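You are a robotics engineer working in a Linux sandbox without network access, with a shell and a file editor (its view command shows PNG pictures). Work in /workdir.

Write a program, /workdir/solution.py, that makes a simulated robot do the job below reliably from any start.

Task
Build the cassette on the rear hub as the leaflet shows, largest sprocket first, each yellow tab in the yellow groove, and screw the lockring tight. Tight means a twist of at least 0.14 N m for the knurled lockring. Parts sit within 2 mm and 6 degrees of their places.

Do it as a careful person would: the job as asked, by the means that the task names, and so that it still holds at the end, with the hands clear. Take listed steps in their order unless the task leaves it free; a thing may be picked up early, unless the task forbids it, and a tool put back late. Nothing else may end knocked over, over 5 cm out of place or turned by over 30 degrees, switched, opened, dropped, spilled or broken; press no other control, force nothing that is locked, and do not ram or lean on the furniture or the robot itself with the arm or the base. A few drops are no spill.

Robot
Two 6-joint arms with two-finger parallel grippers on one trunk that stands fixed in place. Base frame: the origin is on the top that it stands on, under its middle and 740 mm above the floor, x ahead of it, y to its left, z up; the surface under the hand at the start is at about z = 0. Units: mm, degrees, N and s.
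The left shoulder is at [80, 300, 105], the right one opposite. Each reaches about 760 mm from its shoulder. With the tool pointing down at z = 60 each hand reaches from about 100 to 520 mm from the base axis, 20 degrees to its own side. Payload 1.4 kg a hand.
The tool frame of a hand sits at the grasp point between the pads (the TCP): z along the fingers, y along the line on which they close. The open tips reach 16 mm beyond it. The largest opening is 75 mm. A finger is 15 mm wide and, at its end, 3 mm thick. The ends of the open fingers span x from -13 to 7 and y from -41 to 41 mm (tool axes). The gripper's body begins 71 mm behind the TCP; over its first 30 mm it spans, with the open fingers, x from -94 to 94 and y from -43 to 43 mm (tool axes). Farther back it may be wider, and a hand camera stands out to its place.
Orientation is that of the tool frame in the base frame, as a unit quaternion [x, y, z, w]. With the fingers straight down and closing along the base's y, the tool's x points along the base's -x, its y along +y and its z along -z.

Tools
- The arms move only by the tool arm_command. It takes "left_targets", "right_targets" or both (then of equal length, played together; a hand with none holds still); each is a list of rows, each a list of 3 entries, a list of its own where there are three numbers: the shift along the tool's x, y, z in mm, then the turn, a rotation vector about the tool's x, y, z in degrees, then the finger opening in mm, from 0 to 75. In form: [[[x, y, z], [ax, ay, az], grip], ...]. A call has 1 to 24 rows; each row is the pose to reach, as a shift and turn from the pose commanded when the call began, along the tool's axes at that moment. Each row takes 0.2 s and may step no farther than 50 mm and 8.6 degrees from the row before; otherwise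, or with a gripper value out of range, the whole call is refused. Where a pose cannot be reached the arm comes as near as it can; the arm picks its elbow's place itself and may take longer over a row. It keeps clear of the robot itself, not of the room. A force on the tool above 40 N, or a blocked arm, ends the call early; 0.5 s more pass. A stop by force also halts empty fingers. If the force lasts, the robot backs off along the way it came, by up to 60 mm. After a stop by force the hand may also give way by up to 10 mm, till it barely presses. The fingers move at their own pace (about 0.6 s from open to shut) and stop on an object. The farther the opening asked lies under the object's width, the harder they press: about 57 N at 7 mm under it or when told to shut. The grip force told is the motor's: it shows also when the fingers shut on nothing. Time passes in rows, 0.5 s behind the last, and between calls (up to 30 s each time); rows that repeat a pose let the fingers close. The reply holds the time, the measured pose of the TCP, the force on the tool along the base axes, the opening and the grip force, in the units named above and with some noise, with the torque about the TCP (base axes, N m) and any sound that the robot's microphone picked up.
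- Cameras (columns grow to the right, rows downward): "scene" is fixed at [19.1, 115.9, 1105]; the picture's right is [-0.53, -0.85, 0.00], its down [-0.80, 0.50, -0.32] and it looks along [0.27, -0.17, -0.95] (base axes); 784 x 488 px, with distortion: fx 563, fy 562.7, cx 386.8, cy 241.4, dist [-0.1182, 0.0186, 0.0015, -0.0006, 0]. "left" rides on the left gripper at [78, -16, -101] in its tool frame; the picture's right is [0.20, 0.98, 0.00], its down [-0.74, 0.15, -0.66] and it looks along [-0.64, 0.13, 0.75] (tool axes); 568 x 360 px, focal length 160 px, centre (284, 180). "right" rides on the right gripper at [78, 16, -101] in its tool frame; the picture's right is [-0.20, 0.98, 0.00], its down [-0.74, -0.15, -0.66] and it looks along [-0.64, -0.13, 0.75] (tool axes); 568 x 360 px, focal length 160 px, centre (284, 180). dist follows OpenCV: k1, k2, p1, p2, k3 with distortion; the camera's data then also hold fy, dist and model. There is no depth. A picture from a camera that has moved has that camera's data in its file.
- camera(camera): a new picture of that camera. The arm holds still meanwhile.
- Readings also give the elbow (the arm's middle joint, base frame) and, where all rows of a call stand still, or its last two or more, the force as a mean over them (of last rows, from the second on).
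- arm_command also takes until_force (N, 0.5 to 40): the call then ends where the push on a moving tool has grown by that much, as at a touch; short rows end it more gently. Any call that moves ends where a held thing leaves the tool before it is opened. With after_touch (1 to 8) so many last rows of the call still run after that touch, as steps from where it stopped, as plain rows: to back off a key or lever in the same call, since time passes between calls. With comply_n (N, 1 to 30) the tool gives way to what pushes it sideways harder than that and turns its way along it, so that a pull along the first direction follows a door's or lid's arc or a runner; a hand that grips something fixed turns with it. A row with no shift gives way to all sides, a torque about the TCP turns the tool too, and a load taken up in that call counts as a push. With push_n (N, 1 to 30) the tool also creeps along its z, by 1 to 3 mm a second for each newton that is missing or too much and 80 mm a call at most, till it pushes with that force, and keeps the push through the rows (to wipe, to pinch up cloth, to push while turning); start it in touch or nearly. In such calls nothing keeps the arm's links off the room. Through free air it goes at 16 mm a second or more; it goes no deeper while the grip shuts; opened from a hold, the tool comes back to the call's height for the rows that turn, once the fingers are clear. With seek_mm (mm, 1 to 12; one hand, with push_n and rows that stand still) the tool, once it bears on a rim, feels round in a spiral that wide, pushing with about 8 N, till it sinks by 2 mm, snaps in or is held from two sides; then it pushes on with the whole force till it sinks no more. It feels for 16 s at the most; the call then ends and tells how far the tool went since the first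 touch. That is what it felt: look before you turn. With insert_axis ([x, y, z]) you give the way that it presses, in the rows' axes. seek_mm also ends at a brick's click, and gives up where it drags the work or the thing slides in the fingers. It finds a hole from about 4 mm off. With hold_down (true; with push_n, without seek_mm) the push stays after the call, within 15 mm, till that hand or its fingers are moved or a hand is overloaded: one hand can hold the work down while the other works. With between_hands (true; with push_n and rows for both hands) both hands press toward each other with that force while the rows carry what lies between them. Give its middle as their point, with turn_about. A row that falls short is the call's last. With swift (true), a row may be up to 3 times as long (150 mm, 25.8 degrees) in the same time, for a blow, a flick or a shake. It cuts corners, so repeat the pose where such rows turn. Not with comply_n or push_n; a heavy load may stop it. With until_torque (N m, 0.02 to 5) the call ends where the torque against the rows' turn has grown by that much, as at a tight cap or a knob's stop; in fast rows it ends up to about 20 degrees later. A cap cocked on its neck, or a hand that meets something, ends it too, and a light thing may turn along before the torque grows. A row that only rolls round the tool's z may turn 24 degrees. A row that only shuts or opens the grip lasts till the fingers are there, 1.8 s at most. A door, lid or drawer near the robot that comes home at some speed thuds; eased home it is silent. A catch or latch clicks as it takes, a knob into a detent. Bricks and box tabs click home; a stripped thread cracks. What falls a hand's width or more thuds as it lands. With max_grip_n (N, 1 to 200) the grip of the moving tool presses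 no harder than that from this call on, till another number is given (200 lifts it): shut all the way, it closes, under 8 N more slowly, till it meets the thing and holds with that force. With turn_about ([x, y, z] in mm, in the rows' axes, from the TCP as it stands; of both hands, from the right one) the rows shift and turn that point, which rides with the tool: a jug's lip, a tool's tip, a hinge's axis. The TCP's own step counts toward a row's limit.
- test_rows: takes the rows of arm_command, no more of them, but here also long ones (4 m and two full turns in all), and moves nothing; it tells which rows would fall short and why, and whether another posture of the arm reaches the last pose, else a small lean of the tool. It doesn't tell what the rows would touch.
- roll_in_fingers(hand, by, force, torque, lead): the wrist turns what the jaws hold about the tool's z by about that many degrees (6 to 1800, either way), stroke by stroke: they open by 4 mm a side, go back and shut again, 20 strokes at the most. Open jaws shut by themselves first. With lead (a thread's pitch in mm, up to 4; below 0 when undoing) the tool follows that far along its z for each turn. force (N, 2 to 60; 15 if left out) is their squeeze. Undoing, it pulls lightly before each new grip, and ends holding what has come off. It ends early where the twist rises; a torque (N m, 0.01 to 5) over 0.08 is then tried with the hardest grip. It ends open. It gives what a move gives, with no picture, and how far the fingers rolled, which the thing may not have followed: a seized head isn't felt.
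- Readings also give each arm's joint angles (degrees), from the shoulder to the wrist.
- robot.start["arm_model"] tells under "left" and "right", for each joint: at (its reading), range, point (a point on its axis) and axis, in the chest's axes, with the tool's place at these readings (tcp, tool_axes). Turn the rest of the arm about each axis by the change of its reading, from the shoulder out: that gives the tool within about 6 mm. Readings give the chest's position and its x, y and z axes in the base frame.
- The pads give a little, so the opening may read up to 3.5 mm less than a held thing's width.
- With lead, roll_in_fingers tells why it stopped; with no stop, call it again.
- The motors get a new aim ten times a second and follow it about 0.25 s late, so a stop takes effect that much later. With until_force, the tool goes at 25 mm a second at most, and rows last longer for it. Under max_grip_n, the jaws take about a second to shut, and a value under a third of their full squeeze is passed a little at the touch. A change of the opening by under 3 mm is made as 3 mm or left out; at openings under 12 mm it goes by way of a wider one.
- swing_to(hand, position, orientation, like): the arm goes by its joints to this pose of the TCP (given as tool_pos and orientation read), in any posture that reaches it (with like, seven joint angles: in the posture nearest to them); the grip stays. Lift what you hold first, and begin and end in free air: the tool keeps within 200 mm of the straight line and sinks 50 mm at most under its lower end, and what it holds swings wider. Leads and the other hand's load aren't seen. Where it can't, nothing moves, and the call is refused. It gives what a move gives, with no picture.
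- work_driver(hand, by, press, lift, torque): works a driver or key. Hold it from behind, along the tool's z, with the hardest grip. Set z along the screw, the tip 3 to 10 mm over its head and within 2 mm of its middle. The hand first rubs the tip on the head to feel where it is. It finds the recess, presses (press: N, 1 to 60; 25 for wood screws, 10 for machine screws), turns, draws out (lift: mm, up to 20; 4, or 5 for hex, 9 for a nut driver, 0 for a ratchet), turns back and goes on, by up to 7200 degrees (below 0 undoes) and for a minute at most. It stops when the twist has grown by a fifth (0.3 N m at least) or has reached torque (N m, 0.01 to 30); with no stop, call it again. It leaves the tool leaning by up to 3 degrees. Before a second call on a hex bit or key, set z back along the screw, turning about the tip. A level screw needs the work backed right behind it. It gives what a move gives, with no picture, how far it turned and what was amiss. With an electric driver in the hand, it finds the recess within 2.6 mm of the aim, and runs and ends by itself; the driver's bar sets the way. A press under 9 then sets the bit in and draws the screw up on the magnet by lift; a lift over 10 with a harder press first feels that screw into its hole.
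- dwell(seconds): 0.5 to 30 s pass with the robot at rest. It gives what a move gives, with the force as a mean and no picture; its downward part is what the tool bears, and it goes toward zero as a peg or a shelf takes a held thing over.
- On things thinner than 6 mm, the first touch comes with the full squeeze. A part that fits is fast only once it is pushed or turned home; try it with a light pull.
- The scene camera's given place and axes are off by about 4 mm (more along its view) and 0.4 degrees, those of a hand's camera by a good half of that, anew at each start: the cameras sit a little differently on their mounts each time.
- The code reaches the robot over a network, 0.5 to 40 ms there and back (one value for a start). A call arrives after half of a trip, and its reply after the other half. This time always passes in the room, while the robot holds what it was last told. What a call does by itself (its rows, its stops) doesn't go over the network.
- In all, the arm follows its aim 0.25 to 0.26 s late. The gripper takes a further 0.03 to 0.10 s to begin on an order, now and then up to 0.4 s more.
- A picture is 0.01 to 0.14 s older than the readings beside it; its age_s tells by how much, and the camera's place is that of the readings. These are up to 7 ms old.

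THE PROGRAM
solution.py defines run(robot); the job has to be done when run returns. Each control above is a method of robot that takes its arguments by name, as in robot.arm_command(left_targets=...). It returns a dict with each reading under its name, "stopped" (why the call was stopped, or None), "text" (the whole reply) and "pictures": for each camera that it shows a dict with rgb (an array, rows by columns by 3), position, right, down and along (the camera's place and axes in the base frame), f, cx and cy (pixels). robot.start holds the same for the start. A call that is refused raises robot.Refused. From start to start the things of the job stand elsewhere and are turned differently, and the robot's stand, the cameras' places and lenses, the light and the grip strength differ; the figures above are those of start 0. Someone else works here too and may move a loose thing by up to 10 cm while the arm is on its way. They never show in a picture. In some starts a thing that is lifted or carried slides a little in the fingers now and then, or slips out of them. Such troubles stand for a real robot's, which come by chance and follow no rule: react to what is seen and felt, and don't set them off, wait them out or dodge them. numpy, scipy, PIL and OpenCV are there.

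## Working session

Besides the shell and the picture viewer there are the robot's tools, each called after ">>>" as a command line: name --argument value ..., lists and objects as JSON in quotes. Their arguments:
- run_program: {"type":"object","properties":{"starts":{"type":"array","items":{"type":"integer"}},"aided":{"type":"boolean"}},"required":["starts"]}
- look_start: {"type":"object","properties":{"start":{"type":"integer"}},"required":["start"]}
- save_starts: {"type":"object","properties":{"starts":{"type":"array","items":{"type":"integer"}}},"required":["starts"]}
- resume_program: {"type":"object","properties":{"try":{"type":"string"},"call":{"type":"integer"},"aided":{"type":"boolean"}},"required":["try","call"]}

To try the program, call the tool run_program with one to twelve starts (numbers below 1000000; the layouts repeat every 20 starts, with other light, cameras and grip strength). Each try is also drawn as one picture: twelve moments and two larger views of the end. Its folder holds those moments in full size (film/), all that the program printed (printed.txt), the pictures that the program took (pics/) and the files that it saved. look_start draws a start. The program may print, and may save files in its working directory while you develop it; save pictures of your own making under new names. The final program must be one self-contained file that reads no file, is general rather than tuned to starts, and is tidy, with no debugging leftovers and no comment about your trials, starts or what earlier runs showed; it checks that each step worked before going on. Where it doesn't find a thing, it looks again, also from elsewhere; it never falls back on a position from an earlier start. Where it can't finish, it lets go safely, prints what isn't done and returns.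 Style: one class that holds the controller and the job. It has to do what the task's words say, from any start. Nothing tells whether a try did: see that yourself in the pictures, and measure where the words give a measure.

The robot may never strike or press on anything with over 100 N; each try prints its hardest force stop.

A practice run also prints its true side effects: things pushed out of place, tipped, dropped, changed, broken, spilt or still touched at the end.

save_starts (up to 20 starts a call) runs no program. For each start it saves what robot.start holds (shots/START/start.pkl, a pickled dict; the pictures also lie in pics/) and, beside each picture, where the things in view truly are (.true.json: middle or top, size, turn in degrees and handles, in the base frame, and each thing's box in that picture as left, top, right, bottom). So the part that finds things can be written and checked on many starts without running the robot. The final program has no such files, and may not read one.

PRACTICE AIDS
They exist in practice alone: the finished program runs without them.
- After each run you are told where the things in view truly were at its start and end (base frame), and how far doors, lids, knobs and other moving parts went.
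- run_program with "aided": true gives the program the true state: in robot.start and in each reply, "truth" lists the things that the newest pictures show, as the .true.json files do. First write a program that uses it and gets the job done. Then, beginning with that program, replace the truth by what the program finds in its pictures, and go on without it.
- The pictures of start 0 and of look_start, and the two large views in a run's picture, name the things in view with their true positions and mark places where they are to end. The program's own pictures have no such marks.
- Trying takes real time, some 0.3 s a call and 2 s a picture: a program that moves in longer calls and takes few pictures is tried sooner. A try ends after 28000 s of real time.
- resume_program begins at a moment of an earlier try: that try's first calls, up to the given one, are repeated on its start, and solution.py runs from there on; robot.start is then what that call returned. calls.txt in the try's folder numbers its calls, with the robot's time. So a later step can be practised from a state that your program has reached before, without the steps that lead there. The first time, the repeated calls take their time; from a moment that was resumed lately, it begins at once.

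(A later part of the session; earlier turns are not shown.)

```bash
cd /workdir && sed -n 1,420p src/job.py
```

```text
# The arms.

JOINTS = [0, 1, 3, 4, 5, 6]
FRICTION = (.3, .75, .55, .42, .38, .42)  # degrees by which a moving joint trails its aim
PLAY = np.array([.17, 0, 0, 0, 0, 0])  # degrees by which a link can lie off its motor, either way
MARGIN = np.array([5, 5, 6, 6, 8, 8])  # degrees that a plan keeps from the joints' limits
STIFFNESS = np.array([1.3, 1.3, 1.3, .45, .3, .18])  # N m per degree that a joint lies off its aim
SCATTER = np.array([.16, .12, .4, .16, .14, .14])  # degrees by which a moved joint misses
TIP = pose(6.8, 0, 15)  # the fingers' lowest corner when the hand leans back
BODY = np.array([(x, y, z) for x in (-94, -45, 0, 45, 94) for y in (-50, 0, 50) for z in (-71, -120)])
BOARD, CRUISE = 9, 185  # heights of the board, and of the fingertips on their way
SHOULDER, CAP = -35.7, 7.3  # heights over the top of the splines: where the first sprocket lies, and the axle's bright cap
THREAD_START, THREAD_END = 14.8, 8.3  # and the lockring's top when it is set on, and when it is home
TIGHT = .42  # N m on the wrist's motor: the twist that is asked for, the wrist's friction and a reserve
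SLACK = 6.5  # room between an open finger and the part
PATIENCE = 700  # seconds for one part


def forward(arm, q, part=np.eye(4)):
    """The pose of the tool (or of a part in it) at the joint angles q, and its change per degree of each joint."""
    M, axes, points = np.eye(4), [], []
    for axis, point, angle in zip(arm.axes, arm.points, q - arm.rest):
        axes.append(M[:3, :3] @ axis)
        points.append(apply(M, point))
        turn = pose(0, 0, 0, *axis * angle)
        turn[:3, 3] = point - turn[:3, :3] @ point
        M = M @ turn
    M = M @ arm.flange @ part
    return M, np.vstack([np.radians(np.cross(axes, M[:3, 3] - np.array(points))).T, np.array(axes).T])


def solve(arm, goal, q, margin=2, offset=0):
    """Joint angles for a pose of the tool, and by how much they miss it. Out of reach, the hand leans further."""
    weight, low, high = np.array([1, 1, 1, .7, .7, .7]), arm.limits[:, 0] + margin, arm.limits[:, 1] - margin
    for _ in range(30):
        M, J = forward(arm, q + offset, TIP)
        miss, J = gap(goal @ TIP, M) * weight, J * weight[:, None]
        step = np.linalg.solve(J.T @ J + .001 * np.eye(6), J.T @ miss)
        J = J * ~((q <= low) & (step < 0) | (q >= high) & (step > 0))
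        step = np.linalg.solve(J.T @ J + .001 * np.eye(6), J.T @ miss)
        before, q = q, np.clip(q + step / max(1, abs(step).max() / 20), low, high)
        if abs(q - before).max() < .01:
            break
    return q, norm(miss)


def between(A, B, t):
    M = A @ pose(0, 0, 0, *rvec(inv(A) @ B) * t)
    M[:3, 3] = A[:3, 3] + (B[:3, 3] - A[:3, 3]) * t
    return M


def chain(keys, step, turn):
    """Poses along the straight lines from key to key."""
    poses = []
    for A, B in zip(keys, keys[1:]):
        way = gap(B, A)
        n = int(max(norm(way[:3]) / step, norm(way[3:]) / turn)) + 1
        poses += [between(A, B, k / n) for k in range(1, n + 1)]
    return poses


def hand(lean, x=0, y=0, z=0):
    """The tool's pose with the fingertips at this place, the camera towards +x and the hand leaning that way."""
    return pose(x, y, z, ay=lean) @ pose(ax=180) @ inv(TIP)


def raised(M, height):
    return pose(z=max(0, height - (M @ TIP)[2, 3])) @ M


class Trouble(Exception):
    """A step did not work."""


class Cassette:
    def __init__(self, robot):
        self.robot, self.hub, self.parts, self.stack = robot, hub(), [], []
        for teeth in range(28, 14, -2):
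            self.parts += [sprocket(teeth, 1.8), spacer()]
        self.parts += [sprocket(14, 1.8), sprocket(12, 4.3), lockring()]
        self.things = [self.hub] + self.parts
        self.arms = [self.make_arm(side, robot.start) for side in ('left', 'right')]
        for k, item in enumerate(self.arms + self.things):
            item.slot, item.M, item.last, item.home, item.tried = slice(6 * k, 6 * k + 6), None, None, None, []
        self.doubt = np.zeros((6 * k + 6, 6 * k + 6))
        for arm in self.arms:
            joints = inv(forward(arm, arm.q)[1])
            self.doubt[arm.slot, arm.slot] = joints @ spread(5, 5, 5, 3, 3, 3) @ joints.T

    # Moving.

    def make_arm(self, side, start):
        model, chest = start['arm_model'][side], pose(*start['chest position'])
        axes = np.array(model['axis'])[JOINTS]
        arm = Bag(side=side, axes=axes / norm(axes, axis=1)[:, None], points=apply(chest, model['point'])[JOINTS],
                  rest=np.array(model['at'])[JOINTS], limits=np.array(model['range'])[JOINTS],
                  flange=chest @ pose(*model['tcp'], *rvec(np.array(model['tool_axes']).T)), offset=np.zeros(6), grip=75,
                  held=None, astray=False, lag=np.c_[np.zeros(6), FRICTION], lag_doubt=np.tile(spread(.3, .15), (6, 1, 1)))
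        arm.limits[2, 0] = 42  # a straighter elbow follows its aim badly
        arm.q = arm.rest
        self.read(arm, start)
        arm.aim = arm.motors
        view = make_view(start['pictures'][side])
        tool = inv(view.pose) @ self.tool(arm)
        arm.mount = inv(search(view, tool, finger_edges(arm.width), spread(4, 4, 4, .3, .3, .3)).M)
        return arm

    def read(self, arm, reply):
        side = arm.side
        told = pose(*reply[side + '_tool_pos'], *Rotation.from_quat(reply[side + '_orientation']).as_rotvec(degrees=True))
        arm.motors = solve(arm, told, np.array(reply[side + '_joint angles'])[JOINTS], -30)[0]
        arm.q = np.clip(arm.q, arm.motors - PLAY, arm.motors + PLAY)
        arm.width, self.clock = reply[side + '_width'], reply['clock']

    def tool(self, arm):
        """Where the tool is believed to be."""
        return forward(arm, arm.q + arm.offset)[0]

    def command(self, arm, aims, **options):
        origin, before = inv(forward(arm, arm.aim)[0]), arm.q
        rows = [six(origin @ forward(arm, aim)[0]).tolist() for aim in aims]
        reply = self.robot.arm_command(**{arm.side + '_targets': [[row[:3], row[3:], arm.grip] for row in rows]}, **options)
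        for aim in aims:
            arm.q = np.clip(arm.q, aim - arm.lag @ [1, 1] - PLAY, aim - arm.lag @ [1, -1] + PLAY)
        self.read(arm, reply)
        cut = reply['stopped'] or 'out of reach' in reply['text']
        arm.aim = arm.motors if cut else aims[-1]
        travel = abs(arm.q - before)
        self.loosen(arm, *.01 + .04 * travel + np.minimum(travel, [.15, 0, 0, 0, .15, .15]))
        arm.lag_doubt += spread(.025 + .008 * travel.max(), .01 + .004 * travel.max())
        if cut:
            arm.lag[:, 0], arm.lag_doubt[:, 0, 0], arm.astray = 0, .5, True
        if arm.held and arm.width < arm.held_width - 4:
            arm.held.last, arm.held = self.tool(arm) @ arm.hold, None
            raise Trouble('it slipped out of the fingers')
        return not cut

    def play(self, arm, path, free=True, **options):
        """Follow a list of joint angles; False if stopped. A moving joint is led by what its friction holds it back,
        and a still one is aimed at the middle of its friction, where it stays put. After a stop the robot's aim is
        known only roughly, till a long move in free air shows it."""
        aims, mark, way, far = [arm.aim], arm.q, np.zeros(6), free and abs(path[-1] - arm.q).max() > 10
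        for q in path:
            moving = abs(q - mark) > .02
            way, mark = np.where(moving, np.sign(q - mark), way), np.where(moving, q, mark)
            if not free:
                way = np.clip((q - arm.q) / .15, -1, 1)
            aim = q + arm.lag[:, 0] + (arm.lag[:, 1] + PLAY) * way + (arm.motors - arm.q) * (1 - abs(way))
            aim = np.clip(aim, arm.limits[:, 0] + .3, arm.limits[:, 1] - .3)
            step = gap(forward(arm, aim)[0], forward(arm, aims[-1])[0])
            aims += list(np.linspace(aims[-1], aim, int(max(norm(step[:3]) / 42, norm(step[3:]) / 7.5)) + 2)[1:])
        for k in range(1, len(aims), 24):
            if not self.command(arm, aims[k:k + 24], **options):
                return False
        if arm.astray and far:
            self.note('resync', arm.motors + arm.lag[:, 1] * way - arm.aim)
            arm.aim, arm.lag[:, 0], arm.astray = arm.motors + arm.lag[:, 1] * way, 0, False
            return True
        for j in np.flatnonzero(way * free):
            h = np.array([1, way[j]])
            gain = arm.lag_doubt[j] @ h / (h @ arm.lag_doubt[j] @ h + SCATTER[j] ** 2)
            arm.lag[j] = np.clip(arm.lag[j] + gain * np.clip(q[j] + PLAY[j] * way[j] - arm.motors[j], -.7, .7), (-.8, .1), (.8, 1.2))
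            arm.lag_doubt[j] -= np.outer(gain, h @ arm.lag_doubt[j])
        return True

    def follow(self, arm, goals, **options):
        path = [arm.q]
        for goal in goals:
            path.append(solve(arm, goal, path[-1], offset=arm.offset)[0])
        return self.play(arm, path[1:], **options)

    def go(self, arm, *goals, step=30, **options):
        """Move the tool along straight lines, easing off at the end."""
        poses = chain([self.tool(arm), *goals], step, 6)
        if step > 6:
            poses[-1:] = [between(([self.tool(arm)] + poses)[-2], poses[-1], t) for t in (.65, .9, 1)]
        return self.follow(arm, poses, **options)

    def travel(self, arm, goal):
        """Move the tool over the hub's height to the goal; False if stopped."""
        here = self.tool(arm)
        direct = all(self.clearance(M) > 40 for M in chain([here, goal], 20, 10)) and not arm.held
        low = max((here @ TIP)[2, 3], (goal @ TIP)[2, 3], 60)
        return self.go(arm, *(raised(M, low if direct else CRUISE) for M in (here, goal)), goal)

    def approach(self, arm, goal):
        if not self.travel(arm, goal):
            raise Trouble('the way was blocked')

    def settle(self, arm, goal, part, within):
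        """Bring a part (pose in the tool) within these bounds of the goal, by those joints that are worth their scatter."""
        axes, resting = np.kron(np.eye(2), goal[:3, :3].T) / np.array(within)[:, None], False
        for tries in range(14):
            M, J = forward(arm, arm.q + arm.offset, part)
            miss, J = axes @ gap(goal, M), axes @ J
            best, step = .8 * miss @ miss, None
            for use in product((0, 1), repeat=6):
                K = J * use
                x = np.linalg.solve(K.T @ K + .05 * np.eye(6), K.T @ miss)
                cost = norm(miss - K @ x) ** 2 + norm(.4 * SCATTER * K) ** 2
                if cost < best:
                    best, step = cost, x
            if abs(miss).max() < 1 + tries / 20 or step is None or abs(step).max() > 5:
                if resting:
                    break
                resting = self.play(arm, [arm.q])
            else:
                resting = not self.play(arm, [arm.q + step * share for share in (.2, .6, 1)])

    def jaws(self, arm, opening, force=200):
        arm.grip, arm.held = float(np.clip(opening, 0, 75)), None
        self.command(arm, [arm.aim] * (6 if opening < arm.width else 4), max_grip_n=force)

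    def post(self, arm, x, y, z, lean=0):
        return pose(x, y, az=bearing(arm.points[0, :2] - (x, y))) @ hand(lean, z=z)

    def park(self, arm):
        goal = self.post(arm, arm.points[0, 0] + 170, arm.points[0, 1] * 1.35, CRUISE)
        if norm(gap(goal, self.tool(arm))[:3]) > 40:
            self.travel(arm, goal)

    def clearance(self, tool):
        """How far the hand keeps from the hub and its sprockets."""
        points = apply(tool, np.vstack([BODY, finger_corners(60, 1), finger_corners(60, -1)]))
        if self.hub.M is None:
            return points[:, 2].min() - 130
        x, y, z = apply(inv(self.hub.M), points).T
        return np.maximum(np.hypot(x, y) - 60, z - 9).min()

    # Seeing. One Kalman filter holds the joints' unknown offsets and the poses of all things.

    def loosen(self, item, *sigmas):
        self.doubt[item.slot, item.slot] += spread(*sigmas)

    def put(self, thing, M, *sigmas, like=None):
        """Believe that the thing is at M, either on its own or fixed to another thing."""
        thing.M = M
        self.doubt[thing.slot] = self.doubt[like.slot] if like else 0
        self.doubt[:, thing.slot] = self.doubt[:, like.slot] if like else 0
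        self.loosen(thing, *sigmas)

    def lose(self, *things):
        for thing in things:
            thing.last, thing.M = thing.M, None

    def on_hub(self, part):
        return part.M is not None and part is not self.hub and part.M[2, 3] > 90

    def in_sight(self, view, thing):
        """The thing's edges that neither the hub nor what is on it hides."""
        rows, eye = thing.edges, view.pose[:3, 3]
        if thing is self.hub:
            front = bearing(apply(inv(thing.M), eye))
            flanges = [arc(29.5, front + np.r_[45:131:12, -45:-131:-12], z=z, wall=2.2) for z in (-41.4, -94.1)]
            rows = np.vstack([rows, *flanges, arc(8.5, front + np.arange(-84, 85, 6), LIGHT, z=CAP)])
        if self.hub.M is None:
            return rows
        points, eye = apply(inv(self.hub.M) @ thing.M, rows[:, :3]), apply(inv(self.hub.M), eye)
        seen = np.ones(len(rows), bool)
        discs = [(17, z - 3) for z in range(-120, 4, 4)] + [(29.5, -44), (29.5, -97)]
        for r, z in discs + [(part.radius, part.M[2, 3] - self.hub.M[2, 3]) for part in self.parts if part is not thing and self.on_hub(part)]:
            t = ((z - points[:, 2]) / (eye[2] - points[:, 2]))[:, None]
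            inside = norm(points[:, :2] * (1 - t) + t * eye[:2], axis=1) < r + 1
            seen &= ~inside | (points[:, 2] > z - .5) | (r == 17) & (rows[:, 12] == YELLOW[2]) & (thing is self.hub)
        return rows[seen]

    def worth(self, view, thing):
        """About how much the picture can tell of the thing."""
        P = apply(inv(view.pose) @ thing.M, self.in_sight(view, thing)[:, :3])
        if len(P) < 20 or (view.pose[2, 3] - thing.M[2, 3]) < .3 * norm(P, axis=1).min():
            return 0
        free = (sample(view.free, project(view, P)[None])[0] > .99) & (P[:, 2] > 20)
        return (free * (100 / norm(P, axis=1)) ** 2).sum() * (free.sum() > (25 if thing in self.stack else .3 * len(thing.edges)))

    def locate(self, arm, view, thing, start=None, least=.5):
        """Fit the thing in the picture and correct all beliefs by it; None if it is not where it should be."""
        guess, edges = inv(view.pose) @ thing.M, self.in_sight(view, thing)
        H = np.zeros((6, len(self.doubt)))
        H[:, arm.slot], H[:, thing.slot] = -forward(arm, arm.q + arm.offset, inv(self.tool(arm)) @ thing.M)[1], np.eye(6)
        H = np.kron(np.eye(2), thing.M[:3, :3].T) @ H
        ray = np.r_[inv(guess)[:3, 3], 0, 0, 0]
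        S = H @ self.doubt @ H.T + .003 ** 2 * np.outer(ray, ray) + spread(*[.001 * norm(ray)] * 3, .2, .2, .2)
        fit = search(view, guess, edges, S) if start is None else refine(view, start, edges, guess, S)
        self.note('fit', thing, fit)
        if fit.score < least or fit.surprise > 40:
            return None
        gain = self.doubt @ H.T @ inv(S)
        self.doubt -= gain @ (S - fit.cov) @ gain.T
        for _ in range(1 + (norm(fit.step) > 3)):
            change = gain @ six(inv(thing.M) @ view.pose @ fit.M)
            for item in self.arms:
                item.offset = item.offset + change[item.slot]
            for item in self.things:
                item.M = None if item.M is None else nudged(item.M, change[item.slot])
            view.pose = self.tool(arm) @ arm.mount
        return fit

    def look(self, arm, target=None):
        """Take a picture and fit what the hand holds, the target and the best landmarks."""
        view = make_view(self.robot.camera(camera=arm.side)['pictures'][arm.side])
        view.pose, view.found, camera = self.tool(arm) @ arm.mount, [], inv(arm.mount)
        for points in finger_corners(arm.width, 1), finger_corners(arm.width, -1), list(product((-35, 25), (-65, 65), (-55, -110))):
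            view.free[patch(view, apply(camera, points), 2)] = 0
        self.note('picture', arm, view)
        if arm.held:
            self.see_held(arm, view)
        covered = [part for k, part in enumerate(self.stack[:-1]) if k and (part.kind == 'spacer' or k < len(self.stack) - 2)]
        worth = {thing: self.worth(view, thing) * (.4 if thing.kind == 'spacer' else 1)
                 for thing in self.things if thing.M is not None and thing not in covered}
        marks = sorted((thing for thing in worth if worth[thing] > 6), key=worth.get, reverse=True)[:6]
        view.found = self.locate_all(arm, view, marks + [target] * (target not in marks + [None]))
        self.note('looked', arm, view)
        return view

    def locate_all(self, arm, view, things):
        """Fit these things one after another. If few agree with the first, which may be a tooth off, begin with another."""
        def beliefs():
            return self.doubt.copy(), [each.offset for each in self.arms], [thing.M for thing in self.things]

        def believe(doubt, offsets, poses):
            self.doubt, (self.arms[0].offset, self.arms[1].offset) = doubt.copy(), offsets
            view.pose = self.tool(arm) @ arm.mount
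            for thing, M in zip(self.things, poses):
                thing.M = M

        before, outcomes = beliefs(), []
        for k in range(min(3, len(things)) or 1):
            believe(*before)
            fits = {thing: fit for thing in things[k:] + things[:k] if (fit := self.locate(arm, view, thing))}
            outcomes.append((sum(fit.score - fit.surprise / 100 for fit in fits.values()), [*fits], beliefs()))
            if len(fits) > .6 * len(things):
                break
        _, found, after = max(outcomes, key=lambda outcome: outcome[0])
        believe(*after)
        return found

    def see_held(self, arm, view):
        """Find the held part between the fingers, also if it has slid."""
        guess, edges, axes = inv(arm.mount) @ arm.hold, arm.held.edges, np.kron(np.eye(2), arm.hold[:3, :3])
        fit, slid = (search(view, guess, edges, axes.T @ cov @ axes) for cov in (spread(.7, .3, .7, 1, 2, 1), spread(4, 1, 4, 3, 8, 5)))
        self.note('held', arm.held, fit, slid)
        fit = slid if slid.score > fit.score + .06 else fit
        arm.hold, view.hold_score = arm.mount @ fit.M, fit.score
        rim, bore = (apply(fit.M, circle(r, 24, z=-arm.held.thick / 2)[:, :3]) for r in (arm.held.radius + 1, 16))
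        view.free[patch(view, rim, 2) & (~patch(view, bore, -1) | (arm.held.kind == 'lockring'))] = 0

    def spot(self, arm, view, things):
        """Search the whole picture for those of these things whose place is not known. A part that has been
        seen before may have fallen since, and then lies lower or aslant."""
        found, lost = [], [thing for thing in dict.fromkeys(things) if thing.M is None]
        for thing in {thing.name: thing for thing in lost}.values():
            far = 550 if thing is self.hub else self.hub.M[0, 3] + 150 - thing.radius * (thing.last is None)
            for M in candidates(view, thing, 7 if thing.kind == 'spacer' else 3, far):
                fit = identify(view, thing, M, 1 if view.found else 3)
                found.append((fit.score, thing.name, fit, True))
                if thing.last is not None and thing is not self.hub and fit.score < .9 and self.is_vacant(view, thing, M):
                    fit = max((identify(view, thing, T, 2.5) for T in fallen(view, thing, M)), key=lambda fit: fit.score)
                    found.append((fit.score - .08, thing.name, fit, False))
                self.note('candidate', thing, M, found[-1][2], 0)
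        for merit, name, fit, level in sorted(found, key=lambda entry: -entry[0]):
            thing, M = next((thing for thing in lost if thing.name == name and thing.M is None), None), view.pose @ fit.M
            if thing and merit > .56 and self.is_vacant(view, thing, M):
                z = thing.rest if level else min(thing.rest, BOARD + thing.thick, thing.thick, key=lambda z: abs(z - M[2, 3]))
                if thing.last is None or tilt_of(M) < 2.5 and abs(M[2, 3] - z) < 3:
                    self.put(thing, pose(*M[:2, 3], z, az=yaw_of(M)), 50, 50, .15, .1, .1, 20)
                else:
                    self.put(thing, M, 50, 50, 4, 6, 6, 20)
                if self.locate(arm, view, thing, fit.M):
                    view.found.append(thing)
                    thing.home = thing.M if thing.home is None else thing.home
                    self.note('spotted', thing)
                else:
                    thing.M = None

    def is_vacant(self, view, thing, M):
        """Whether no known thing shows at this place. A fallen part may overlap another."""
        eye = view.pose[:3, 3]
        for other in self.things:
            if other.M is not None:
                seen = eye + (M[:3, 3] - eye) * ((other.M[2, 3] - eye[2]) / (M[2, 3] - eye[2]) if other.M[2, 3] < 90 else 1)
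                room = .8 * max(other.radius, thing.radius) if thing.last is None else 10 if other in view.found else 20
                if norm(other.M[:3, 3] - seen) < room:
                    return False
        return True

    def perches(self, part):
        """Poses in which the part can lie askew on top of the splines."""
        return [self.hub.M @ pose(az=a) @ pose(t / 4, z=max(part.seat, part.thick) - t / 12, ay=t) @ pose(az=-a)
                for t in (4, 14, 24, 34) for a in range(0, 360, 45)]

    def spot_on_hub(self, view, part, least):
        """Search for the part on the splines: in its place, where it joins the stack, or stuck above it.
        A spacer that still shows has no sprocket on it."""
        def fit_at(thing):
            return search(view, inv(view.pose) @ thing.M, self.in_sight(view, thing), spread(.4, .4, 2, 1, 1, 1.5))

        bare = any(top.kind == 'spacer' and fit_at(top).score > .3 for top in self.stack[-1:])
        self.put(part, self.hub.M @ pose(z=part.seat), .2, .2, .2, .1, .1, 1, like=self.hub)
        fit = fit_at(part)
        self.note('released', part, fit, bare)
        if fit.score < .65 and not bare:
            guesses = [self.hub.M @ pose(z=z) for z in np.arange(part.seat + 5, part.thick, 5)] + self.perches(part)
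            other = max((identify(view, part, M, 2.5) for M in guesses), key=lambda fit: fit.score)
            self.note('other', other.score, six(inv(self.hub.M) @ view.pose @ other.M))
            fit = other if other.score > max(fit.score, .5) else fit
        off, seen = gap(view.pose @ fit.M, part.M), fit.score > least and not bare
        if seen and norm(off[:2]) < 1.2 and off[2] < 1.8 and norm(off[3:5]) < 4:
            self.stack.append(part)
        elif seen and self.is_stuck(part, view.pose @ fit.M):
            self.put(part, view.pose @ fit.M, 1, 1, 1, 2, 2, 2, like=self.hub)
        else:
            part.M = None

    def is_stuck(self, part, M):
        x, y, z = apply(inv(self.hub.M), M[:3, 3])
        return np.hypot(x, y) < 3 and z < part.thick - 2 and tilt_of(M) < 12
```

```bash
cd /workdir && sed -n 420,680p src/job.py
```

```text
    def spot_askew(self, views, part):
        """Search for the part on top of the splines, or hanging from their edge. The views have to agree on it."""
        def fit_at(view, M):
            guess = inv(view.pose) @ M
            turn = part.kind == 'sprocket' and tab_angle(view, guess) or 0
            fit = search(view, guess @ pose(az=turn), part.edges, spread(2, 2, 2.5, 4, 4, 4))
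            eye = inv(fit.M)[:3, 3]
            return Bag(M=view.pose @ fit.M, score=fit.score if abs(eye[2]) > .17 * norm(eye) else 0)

        hanging = [self.hub.M @ pose(az=a) @ pose(15, ay=t) @ pose(16, z=1, az=-a) for t in (32, 44, 56, 68) for a in range(0, 360, 20)]
        votes = []
        for view in views:
            for fit in sorted((fit_at(view, M) for M in self.perches(part) + hanging), key=lambda fit: -fit.score)[:5]:
                fits = sorted((fit_at(other, fit.M) for other in views), key=lambda fit: -fit.score)
                votes.append((np.average([fit.score for fit in fits], weights=(1, 2, 1)), fits[0].M))
        merit, M = max(votes, key=lambda vote: vote[0])
        self.note('askew', part, merit, M)
        if merit > .45:
            self.put(part, M, 1.5, 1.5, 1.5, 3, 3, 3, like=self.hub)

    def peer(self, x, y, height, turn=0, other=False):
        """Look at a place with the hand on that side, or with the other one."""
        arm, idle = self.arms[::1 if (y > 0) != other else -1]
        goal = pose(x, y, az=turn) @ pose(-x, -y) @ self.post(arm, x, y, height)
        self.park(idle)
        self.jaws(arm, 75)
        self.travel(arm, goal if self.clearance(goal) > 25 else raised(goal, CRUISE))
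        return arm, self.look(arm)

    def survey(self, wanted, places, height):
        """Look from one place after another until all these things are found."""
        for x, y in places:
            if any(thing.M is None for thing in wanted):
                self.spot(*self.peer(x, y, height), [self.hub] if self.hub.M is None else wanted + self.parts)

    def find_hub(self):
        self.survey([self.hub], product((300, 230, 370), (-130, 130, -10, -280, 280)), CRUISE)
        if self.hub.M is None:
            raise Trouble('the hub was not found')
        for part in self.stack:
            self.put(part, self.hub.M @ pose(z=part.seat), .2, .2, .2, .1, .1, 1, like=self.hub)

    def scan(self, parts):
        """Look all over the board for these parts."""
        steps = *product((-100, 10), (-260, -130, 130, 260)), *product((50, -50), (-320, -200, 200, 320))
        self.survey(parts, self.hub.M[:2, 3] + steps, 80)

    def find(self, part):
        """Look for the part where it was last seen, and then all over the board."""
        if part.last is not None:
            hub, last, views = self.hub.M[:2, 3], part.last[:2, 3], []
            for way in (-60, False), (60, False), (0, True):
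                if part.M is None and norm(last - hub) < 60:
                    views.append(self.peer(*hub, CRUISE + 15, *way)[1])
                    self.spot_on_hub(views[-1], part, .5)
            if part.M is None and views:
                self.spot_askew(views, part)
            self.survey([part], last + ((-40, 0), (-20, 70), (-20, -70), (-110, 0)), 80)
        self.scan([part])
        if part.M is None:
            raise Trouble('it was not found')

    # Picking up.

    def grips(self, part):
        """The ways to take the part, with their costs. A part that is too wide for the jaws is taken between a tooth
        of its bore and its rim, with the fingertips hardly showing below it."""
        wide, keyed = part.radius > 36, part.kind == 'sprocket'
        width, tilt = (part.radius - 16, 20) if wide else (2 * part.radius, 14 if part.thick < 4 else 10 * keyed)
        turns = range(-140, 181, 40) if wide else range(-170, 181, 10) if keyed else range(-90, 91, 10)

        def grip(yaw, side, lean, depth):
            h, slope = depth - part.thick / 2, np.tan(np.radians(lean))
            return pose(az=yaw) @ hand(lean, (min(h / slope, 11.5) - h * slope) / 2, side * (part.radius + 16) / 2, -depth)

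        for arm, turn, side, lean in product(self.arms, turns, (1, -1) if wide else (0,), (10, *range(14, 43, 2))):
            to_part, to_hub = (bearing(arm.points[0] - thing.M[:3, 3]) for thing in (part, self.hub))
            to_hub = wrap(to_hub - yaw_of(self.hub.M))
            if keyed:
                yaw = at_hub = turn + 90 * side
                dip = min((-100, -62, -20, 20, 62, 100), key=lambda a: abs(a - turn))
            else:
                yaw, at_hub, dip = turn - yaw_of(part.M) + (yaw_of(self.hub.M) if part.kind == 'spacer' else to_part), to_hub, to_hub
            full = part.thick + (1.4 + lean / 50 if wide else 2.5 if part.thick < 4 else .5 if keyed else -.5)
            tips = apply(part.M @ grip(yaw, side, lean, full) @ TIP, [(0, -width / 2, 0), (0, width / 2, 0)])
            floor = part.rest - part.thick if part.kind == 'spacer' and abs(turn) > 40 else BOARD
            depth = full - np.clip(floor - tips[:, 2].min(), 0, full - part.thick + .3)
            askew = abs(wrap(yaw + yaw_of(part.M) - to_part)) + abs(wrap(at_hub - to_hub))
            cost = abs(lean - 14) + .05 * askew + .02 * norm(arm.points[0] - part.M[:3, 3]) + 3 * part.tried.count((arm, turn, side))
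            cost += 3 * (full - depth) + keyed * min(((turn - dip) / 15) ** 2 + (dip / 45) ** 2, 6)
            direct = depth > 2 + .9 * wide and abs(turn) <= (60 if keyed and not wide else 100)
            yield Bag(arm=arm, part=part, wide=wide, width=width, tilt=tilt, below=depth - part.thick, turn=dip, direct=direct,
                      frame=pose(az=yaw - at_hub + dip), grip=grip(yaw, side, lean, depth), cost=cost, way=(arm, turn, side), lean=lean)

    def plan(self, part):
        """The cheapest grip that has room and can put the part on the hub, or else back on its rest."""
        plans = sorted(self.grips(part), key=lambda plan: plan.cost)
        for direct, plan in product((True, False), plans):
            if plan.direct >= direct and self.has_room(plan) and self.reaches(plan.arm, part.M @ plan.grip, elbow=8):
                goals = [self.top(plan) @ pose(z=z, ay=t) @ inv(plan.frame) @ plan.grip for z, t in ((0, 8 * plan.wide), (12, plan.tilt))]
                if (self.reaches(plan.arm, *goals) if direct else self.resting(plan.arm, part, plan.grip) is not None) and self.allowed(plan.arm, part.M @ plan.grip):
                    plan.direct = direct
                    part.tried.append(plan.way)
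                    return plan
        self.lose(part)
        raise Trouble('no grip reaches it')

    def resting(self, arm, part, grip):
        """The part's pose on its rest, turned no more than this arm and grip need; None if out of reach."""
        for turn in sorted(range(-160, 181, 20), key=abs):
            place = part.home @ pose(az=turn)
            if self.reaches(arm, place @ grip) and self.clearance(place @ grip) > 5:
                return place

    def reaches(self, arm, *goals, elbow=0):
        return all(solve(arm, goal, arm.rest, MARGIN + np.eye(6)[2] * elbow)[1] < .5 for goal in goals)

    def allowed(self, arm, goal):
        """Whether the robot lets the hand come this near to its own body."""
        inwards = (arm.points[0] - goal[:3, 3]) * [1, 1, 0]
        goals = raised(self.tool(arm), CRUISE), raised(goal, CRUISE), pose(*8 * inwards / norm(inwards) - [0, 0, 5]) @ goal
        origin = inv(forward(arm, arm.aim)[0])
        rows = [six(origin @ forward(arm, solve(arm, goal, arm.rest, offset=arm.offset)[0])[0]).tolist() for goal in goals]
        return 'row 3' not in self.robot.test_rows(**{arm.side + '_targets': [[row[:3], row[3:], 60] for row in rows]})['text']

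    def has_room(self, plan):
        """Whether the hand and its open fingers fit there."""
        tool, high = plan.part.M @ plan.grip, self.on_hub(plan.part)
        if self.clearance(tool) < 5 and not high or norm((tool @ plan.arm.mount)[:2, 3] - plan.arm.points[0, :2]) < 105:
            return False
        solids = [(other.M, other.radius + 2, 1) for other in self.parts if other is not plan.part and other.M is not None and (high or other not in self.stack)]
        points = [(x, side * (plan.width / 2 + SLACK + y), z) for side in (-1, 1) for z, back, thick in ((15, -5.6, 2.5), (5, -12, 3.6))
                  for x in np.linspace(back, 7, 5) for y in (0, thick)]
        for M, radius, top in solids + [(self.hub.M, 9, 8.5), (self.hub.M, 17.6, 0)]:
            x, y, z = apply(inv(M) @ tool, points).T
            if ((np.hypot(x, y) < radius) & (z < top)).any():
                return False
        return True

    def below(self, plan, hold):
        """How far the fingertip that is nearer to the part's middle stands out under it."""
        tips = apply(inv(hold), [finger_corners(plan.width, side)[0] for side in (-1, 1)])
        return -plan.part.thick - (tips[norm(tips[:, :2], axis=1).argmin(), 2] if plan.wide else tips[:, 2].mean())

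    def watch(self, arm, part):
        """Look at a part that should be in plain sight, and tell how far the fingers reach under it."""
        if not any(part in self.look(arm, part).found for _ in range(2)):
            self.lose(part)
            raise Trouble('it was not where it had been seen')
        return inv(self.tool(arm)) @ part.M

    def pick(self, plan):
        arm, part, within = plan.arm, plan.part, .6 if plan.wide else 1
        self.park(self.arms[arm is self.arms[0]])
        arm.grip = opening = min(75, plan.width + 2 * SLACK)
        self.approach(arm, part.M @ pose(z=30 if self.on_hub(part) else 50) @ plan.grip)
        for _ in range(3):
            for height, step in (10, 20), (0, 4):
                self.watch(arm, part)
                self.go(arm, part.M @ pose(z=height) @ plan.grip, step=step)
            self.watch(arm, part)
            self.settle(arm, part.M, inv(plan.grip), (1.6, 1.6, within / 2, 1, 1, 2.5))
            part.home = part.M if part.last is None else part.home
            self.jaws(arm, plan.width - 10)
            self.loosen(part, 1.5, 1.5, .25, .7, .7, 2)
            if tilt_of(part.M) > 2:
                self.loosen(part, 0, 0, 1, 2, 2, 0)
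            hold = self.watch(arm, part)
            self.note('gripped', part, plan, self.below(plan, hold))
            if abs(arm.width - plan.width + 1) < 3.5 and abs(self.below(plan, hold) - plan.below) < within:
                arm.held, arm.hold, arm.held_width, part.M = part, hold, arm.width, None
                return self.go(arm, pose(z=15) @ self.tool(arm), step=5)
            self.jaws(arm, opening)
            self.loosen(part, 1, 1, .25, .3, .3, 1)
        raise Trouble('the grip was not good')

    def lay(self, arm):
        """Put the held part back on its rest."""
        part = arm.held
        place = self.resting(arm, part, inv(arm.hold))
        place = part.home if place is None else place
        self.travel(arm, pose(z=30) @ place @ inv(arm.hold))
        self.look(arm)
        self.go(arm, pose(z=.5) @ place @ inv(arm.hold), step=4)
        self.jaws(arm, arm.width + 13)
        part.last = place

    def withdraw(self, arm):
        """Put back what the hand holds, open it and lift it."""
        if arm.held:
            self.lay(arm)
        elif arm.grip < arm.width - 2:
            self.jaws(arm, arm.width + 9)
        tool = self.tool(arm)
        goal = raised(tool, CRUISE if self.clearance(tool) < 10 else 60)
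        if goal[2, 3] > tool[2, 3] + 10:
            self.go(arm, goal, step=10)

    # Taking a wide part off the top of the hub, where its bore has no room for a finger.

    def face_grip(self, part, a, flip, slope=0):
        """The tool, in the part's frame, holding its rim by the faces; with a slope, the part is tipped up about its far edge."""
        return pose(az=a) @ pose(-part.radius, ay=-slope) @ pose(2 * part.radius + 3, z=-part.thick / 2, ay=-90) @ pose(az=90 * flip)

    def plan_salvage(self, part):
        """The steepest face grip in reach, and the nearest way to slide the part from it onto its rest or that of a larger one."""
        def serves(arm, tool, lift):
            return self.reaches(arm, tool, tool @ pose(z=-30), pose(z=lift) @ tool) and self.allowed(arm, tool @ pose(z=-30))

        homes, seen = [other.home for other in [part, *self.stack[::-1]] if other.kind == 'sprocket'][:2], []
        takes = [(arm, flip, self.face_grip(part, a, flip)) for arm, flip, a in product(self.arms, (1, -1), range(0, 360, 15))]
        takes.sort(key=lambda take: (part.M @ take[2])[2, 2] - norm((part.M @ take[2] - self.hub.M)[:2, 3]) / 100 + .3 * part.tried.count(take[:2]))
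        for arm, flip, grip in takes:
            if (arm, flip) not in seen and (part.M @ grip)[2, 2] < .1 and serves(arm, part.M @ grip, 90):
                seen.append((arm, flip))
                ways = [Bag(arm=arm, grip=grip, home=home, slope=slope, put=home @ self.face_grip(part, a, flip, slope))
                        for home, slope, a in product(homes, (25, 35, 45), range(0, 360, 20))]
                for plan in sorted(ways, key=lambda plan: 4 * plan.slope + norm(gap(plan.put, part.M @ grip)[3:]) + 30 * (plan.home is not part.home)):
                    if self.clearance(plan.put) > 10 and serves(arm, plan.put, 170):
                        part.tried.append((arm, flip))
                        return plan
        self.lose(part)
        raise Trouble('no grip reaches it')

    def salvage(self, part):
        plan = self.plan_salvage(part)
        self.note('salvage', part, plan)
        arm = plan.arm
        for each in self.arms:
            self.park(each)
        arm.grip, start = 16, self.tool(arm)
        for share in (.6, 1):
            self.approach(arm, between(start, pose(z=55) @ part.M @ plan.grip @ pose(z=-30), share))
            self.look(arm, self.hub)
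        self.go(arm, part.M @ plan.grip @ pose(z=-22), step=10)
        self.look(arm, self.hub)
        self.settle(arm, part.M @ plan.grip @ pose(z=-20), np.eye(4), (2, 1.2, 2, 3, 3, 3))
        self.go(arm, part.M @ plan.grip, step=5)
        self.look(arm, self.hub)
        self.jaws(arm, 0)
        self.lose(part)
        rim = apply(inv(plan.grip), circle(part.radius, 24)[:, :3])
        lifted, above = (pose(z=self.hub.M[2, 3] + 25 - apply(M, rim)[:, 2].min()) @ M for M in (self.tool(arm), plan.put))
        carried = self.go(arm, lifted, step=8) and self.look(arm, self.hub) and self.go(arm, above, pose(z=40) @ plan.put, step=20)
        if carried:
            self.look(arm)
            self.go(arm, plan.put, step=6)
            part.last = part.home = plan.home
        self.jaws(arm, 2 * (2 * part.radius - 12) * np.tan(np.radians(plan.slope)) - 16)
        back = self.tool(arm) @ pose(z=-30)
        self.go(arm, back, raised(back, CRUISE + 30), step=15)
        self.look(arm)
        self.park(arm)

    # Threading a part onto the splines.

    def top(self, plan):
        """The frame on top of the splines whose x points to the side that the part is tipped to."""
        return self.hub.M @ pose(az=plan.turn)
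```

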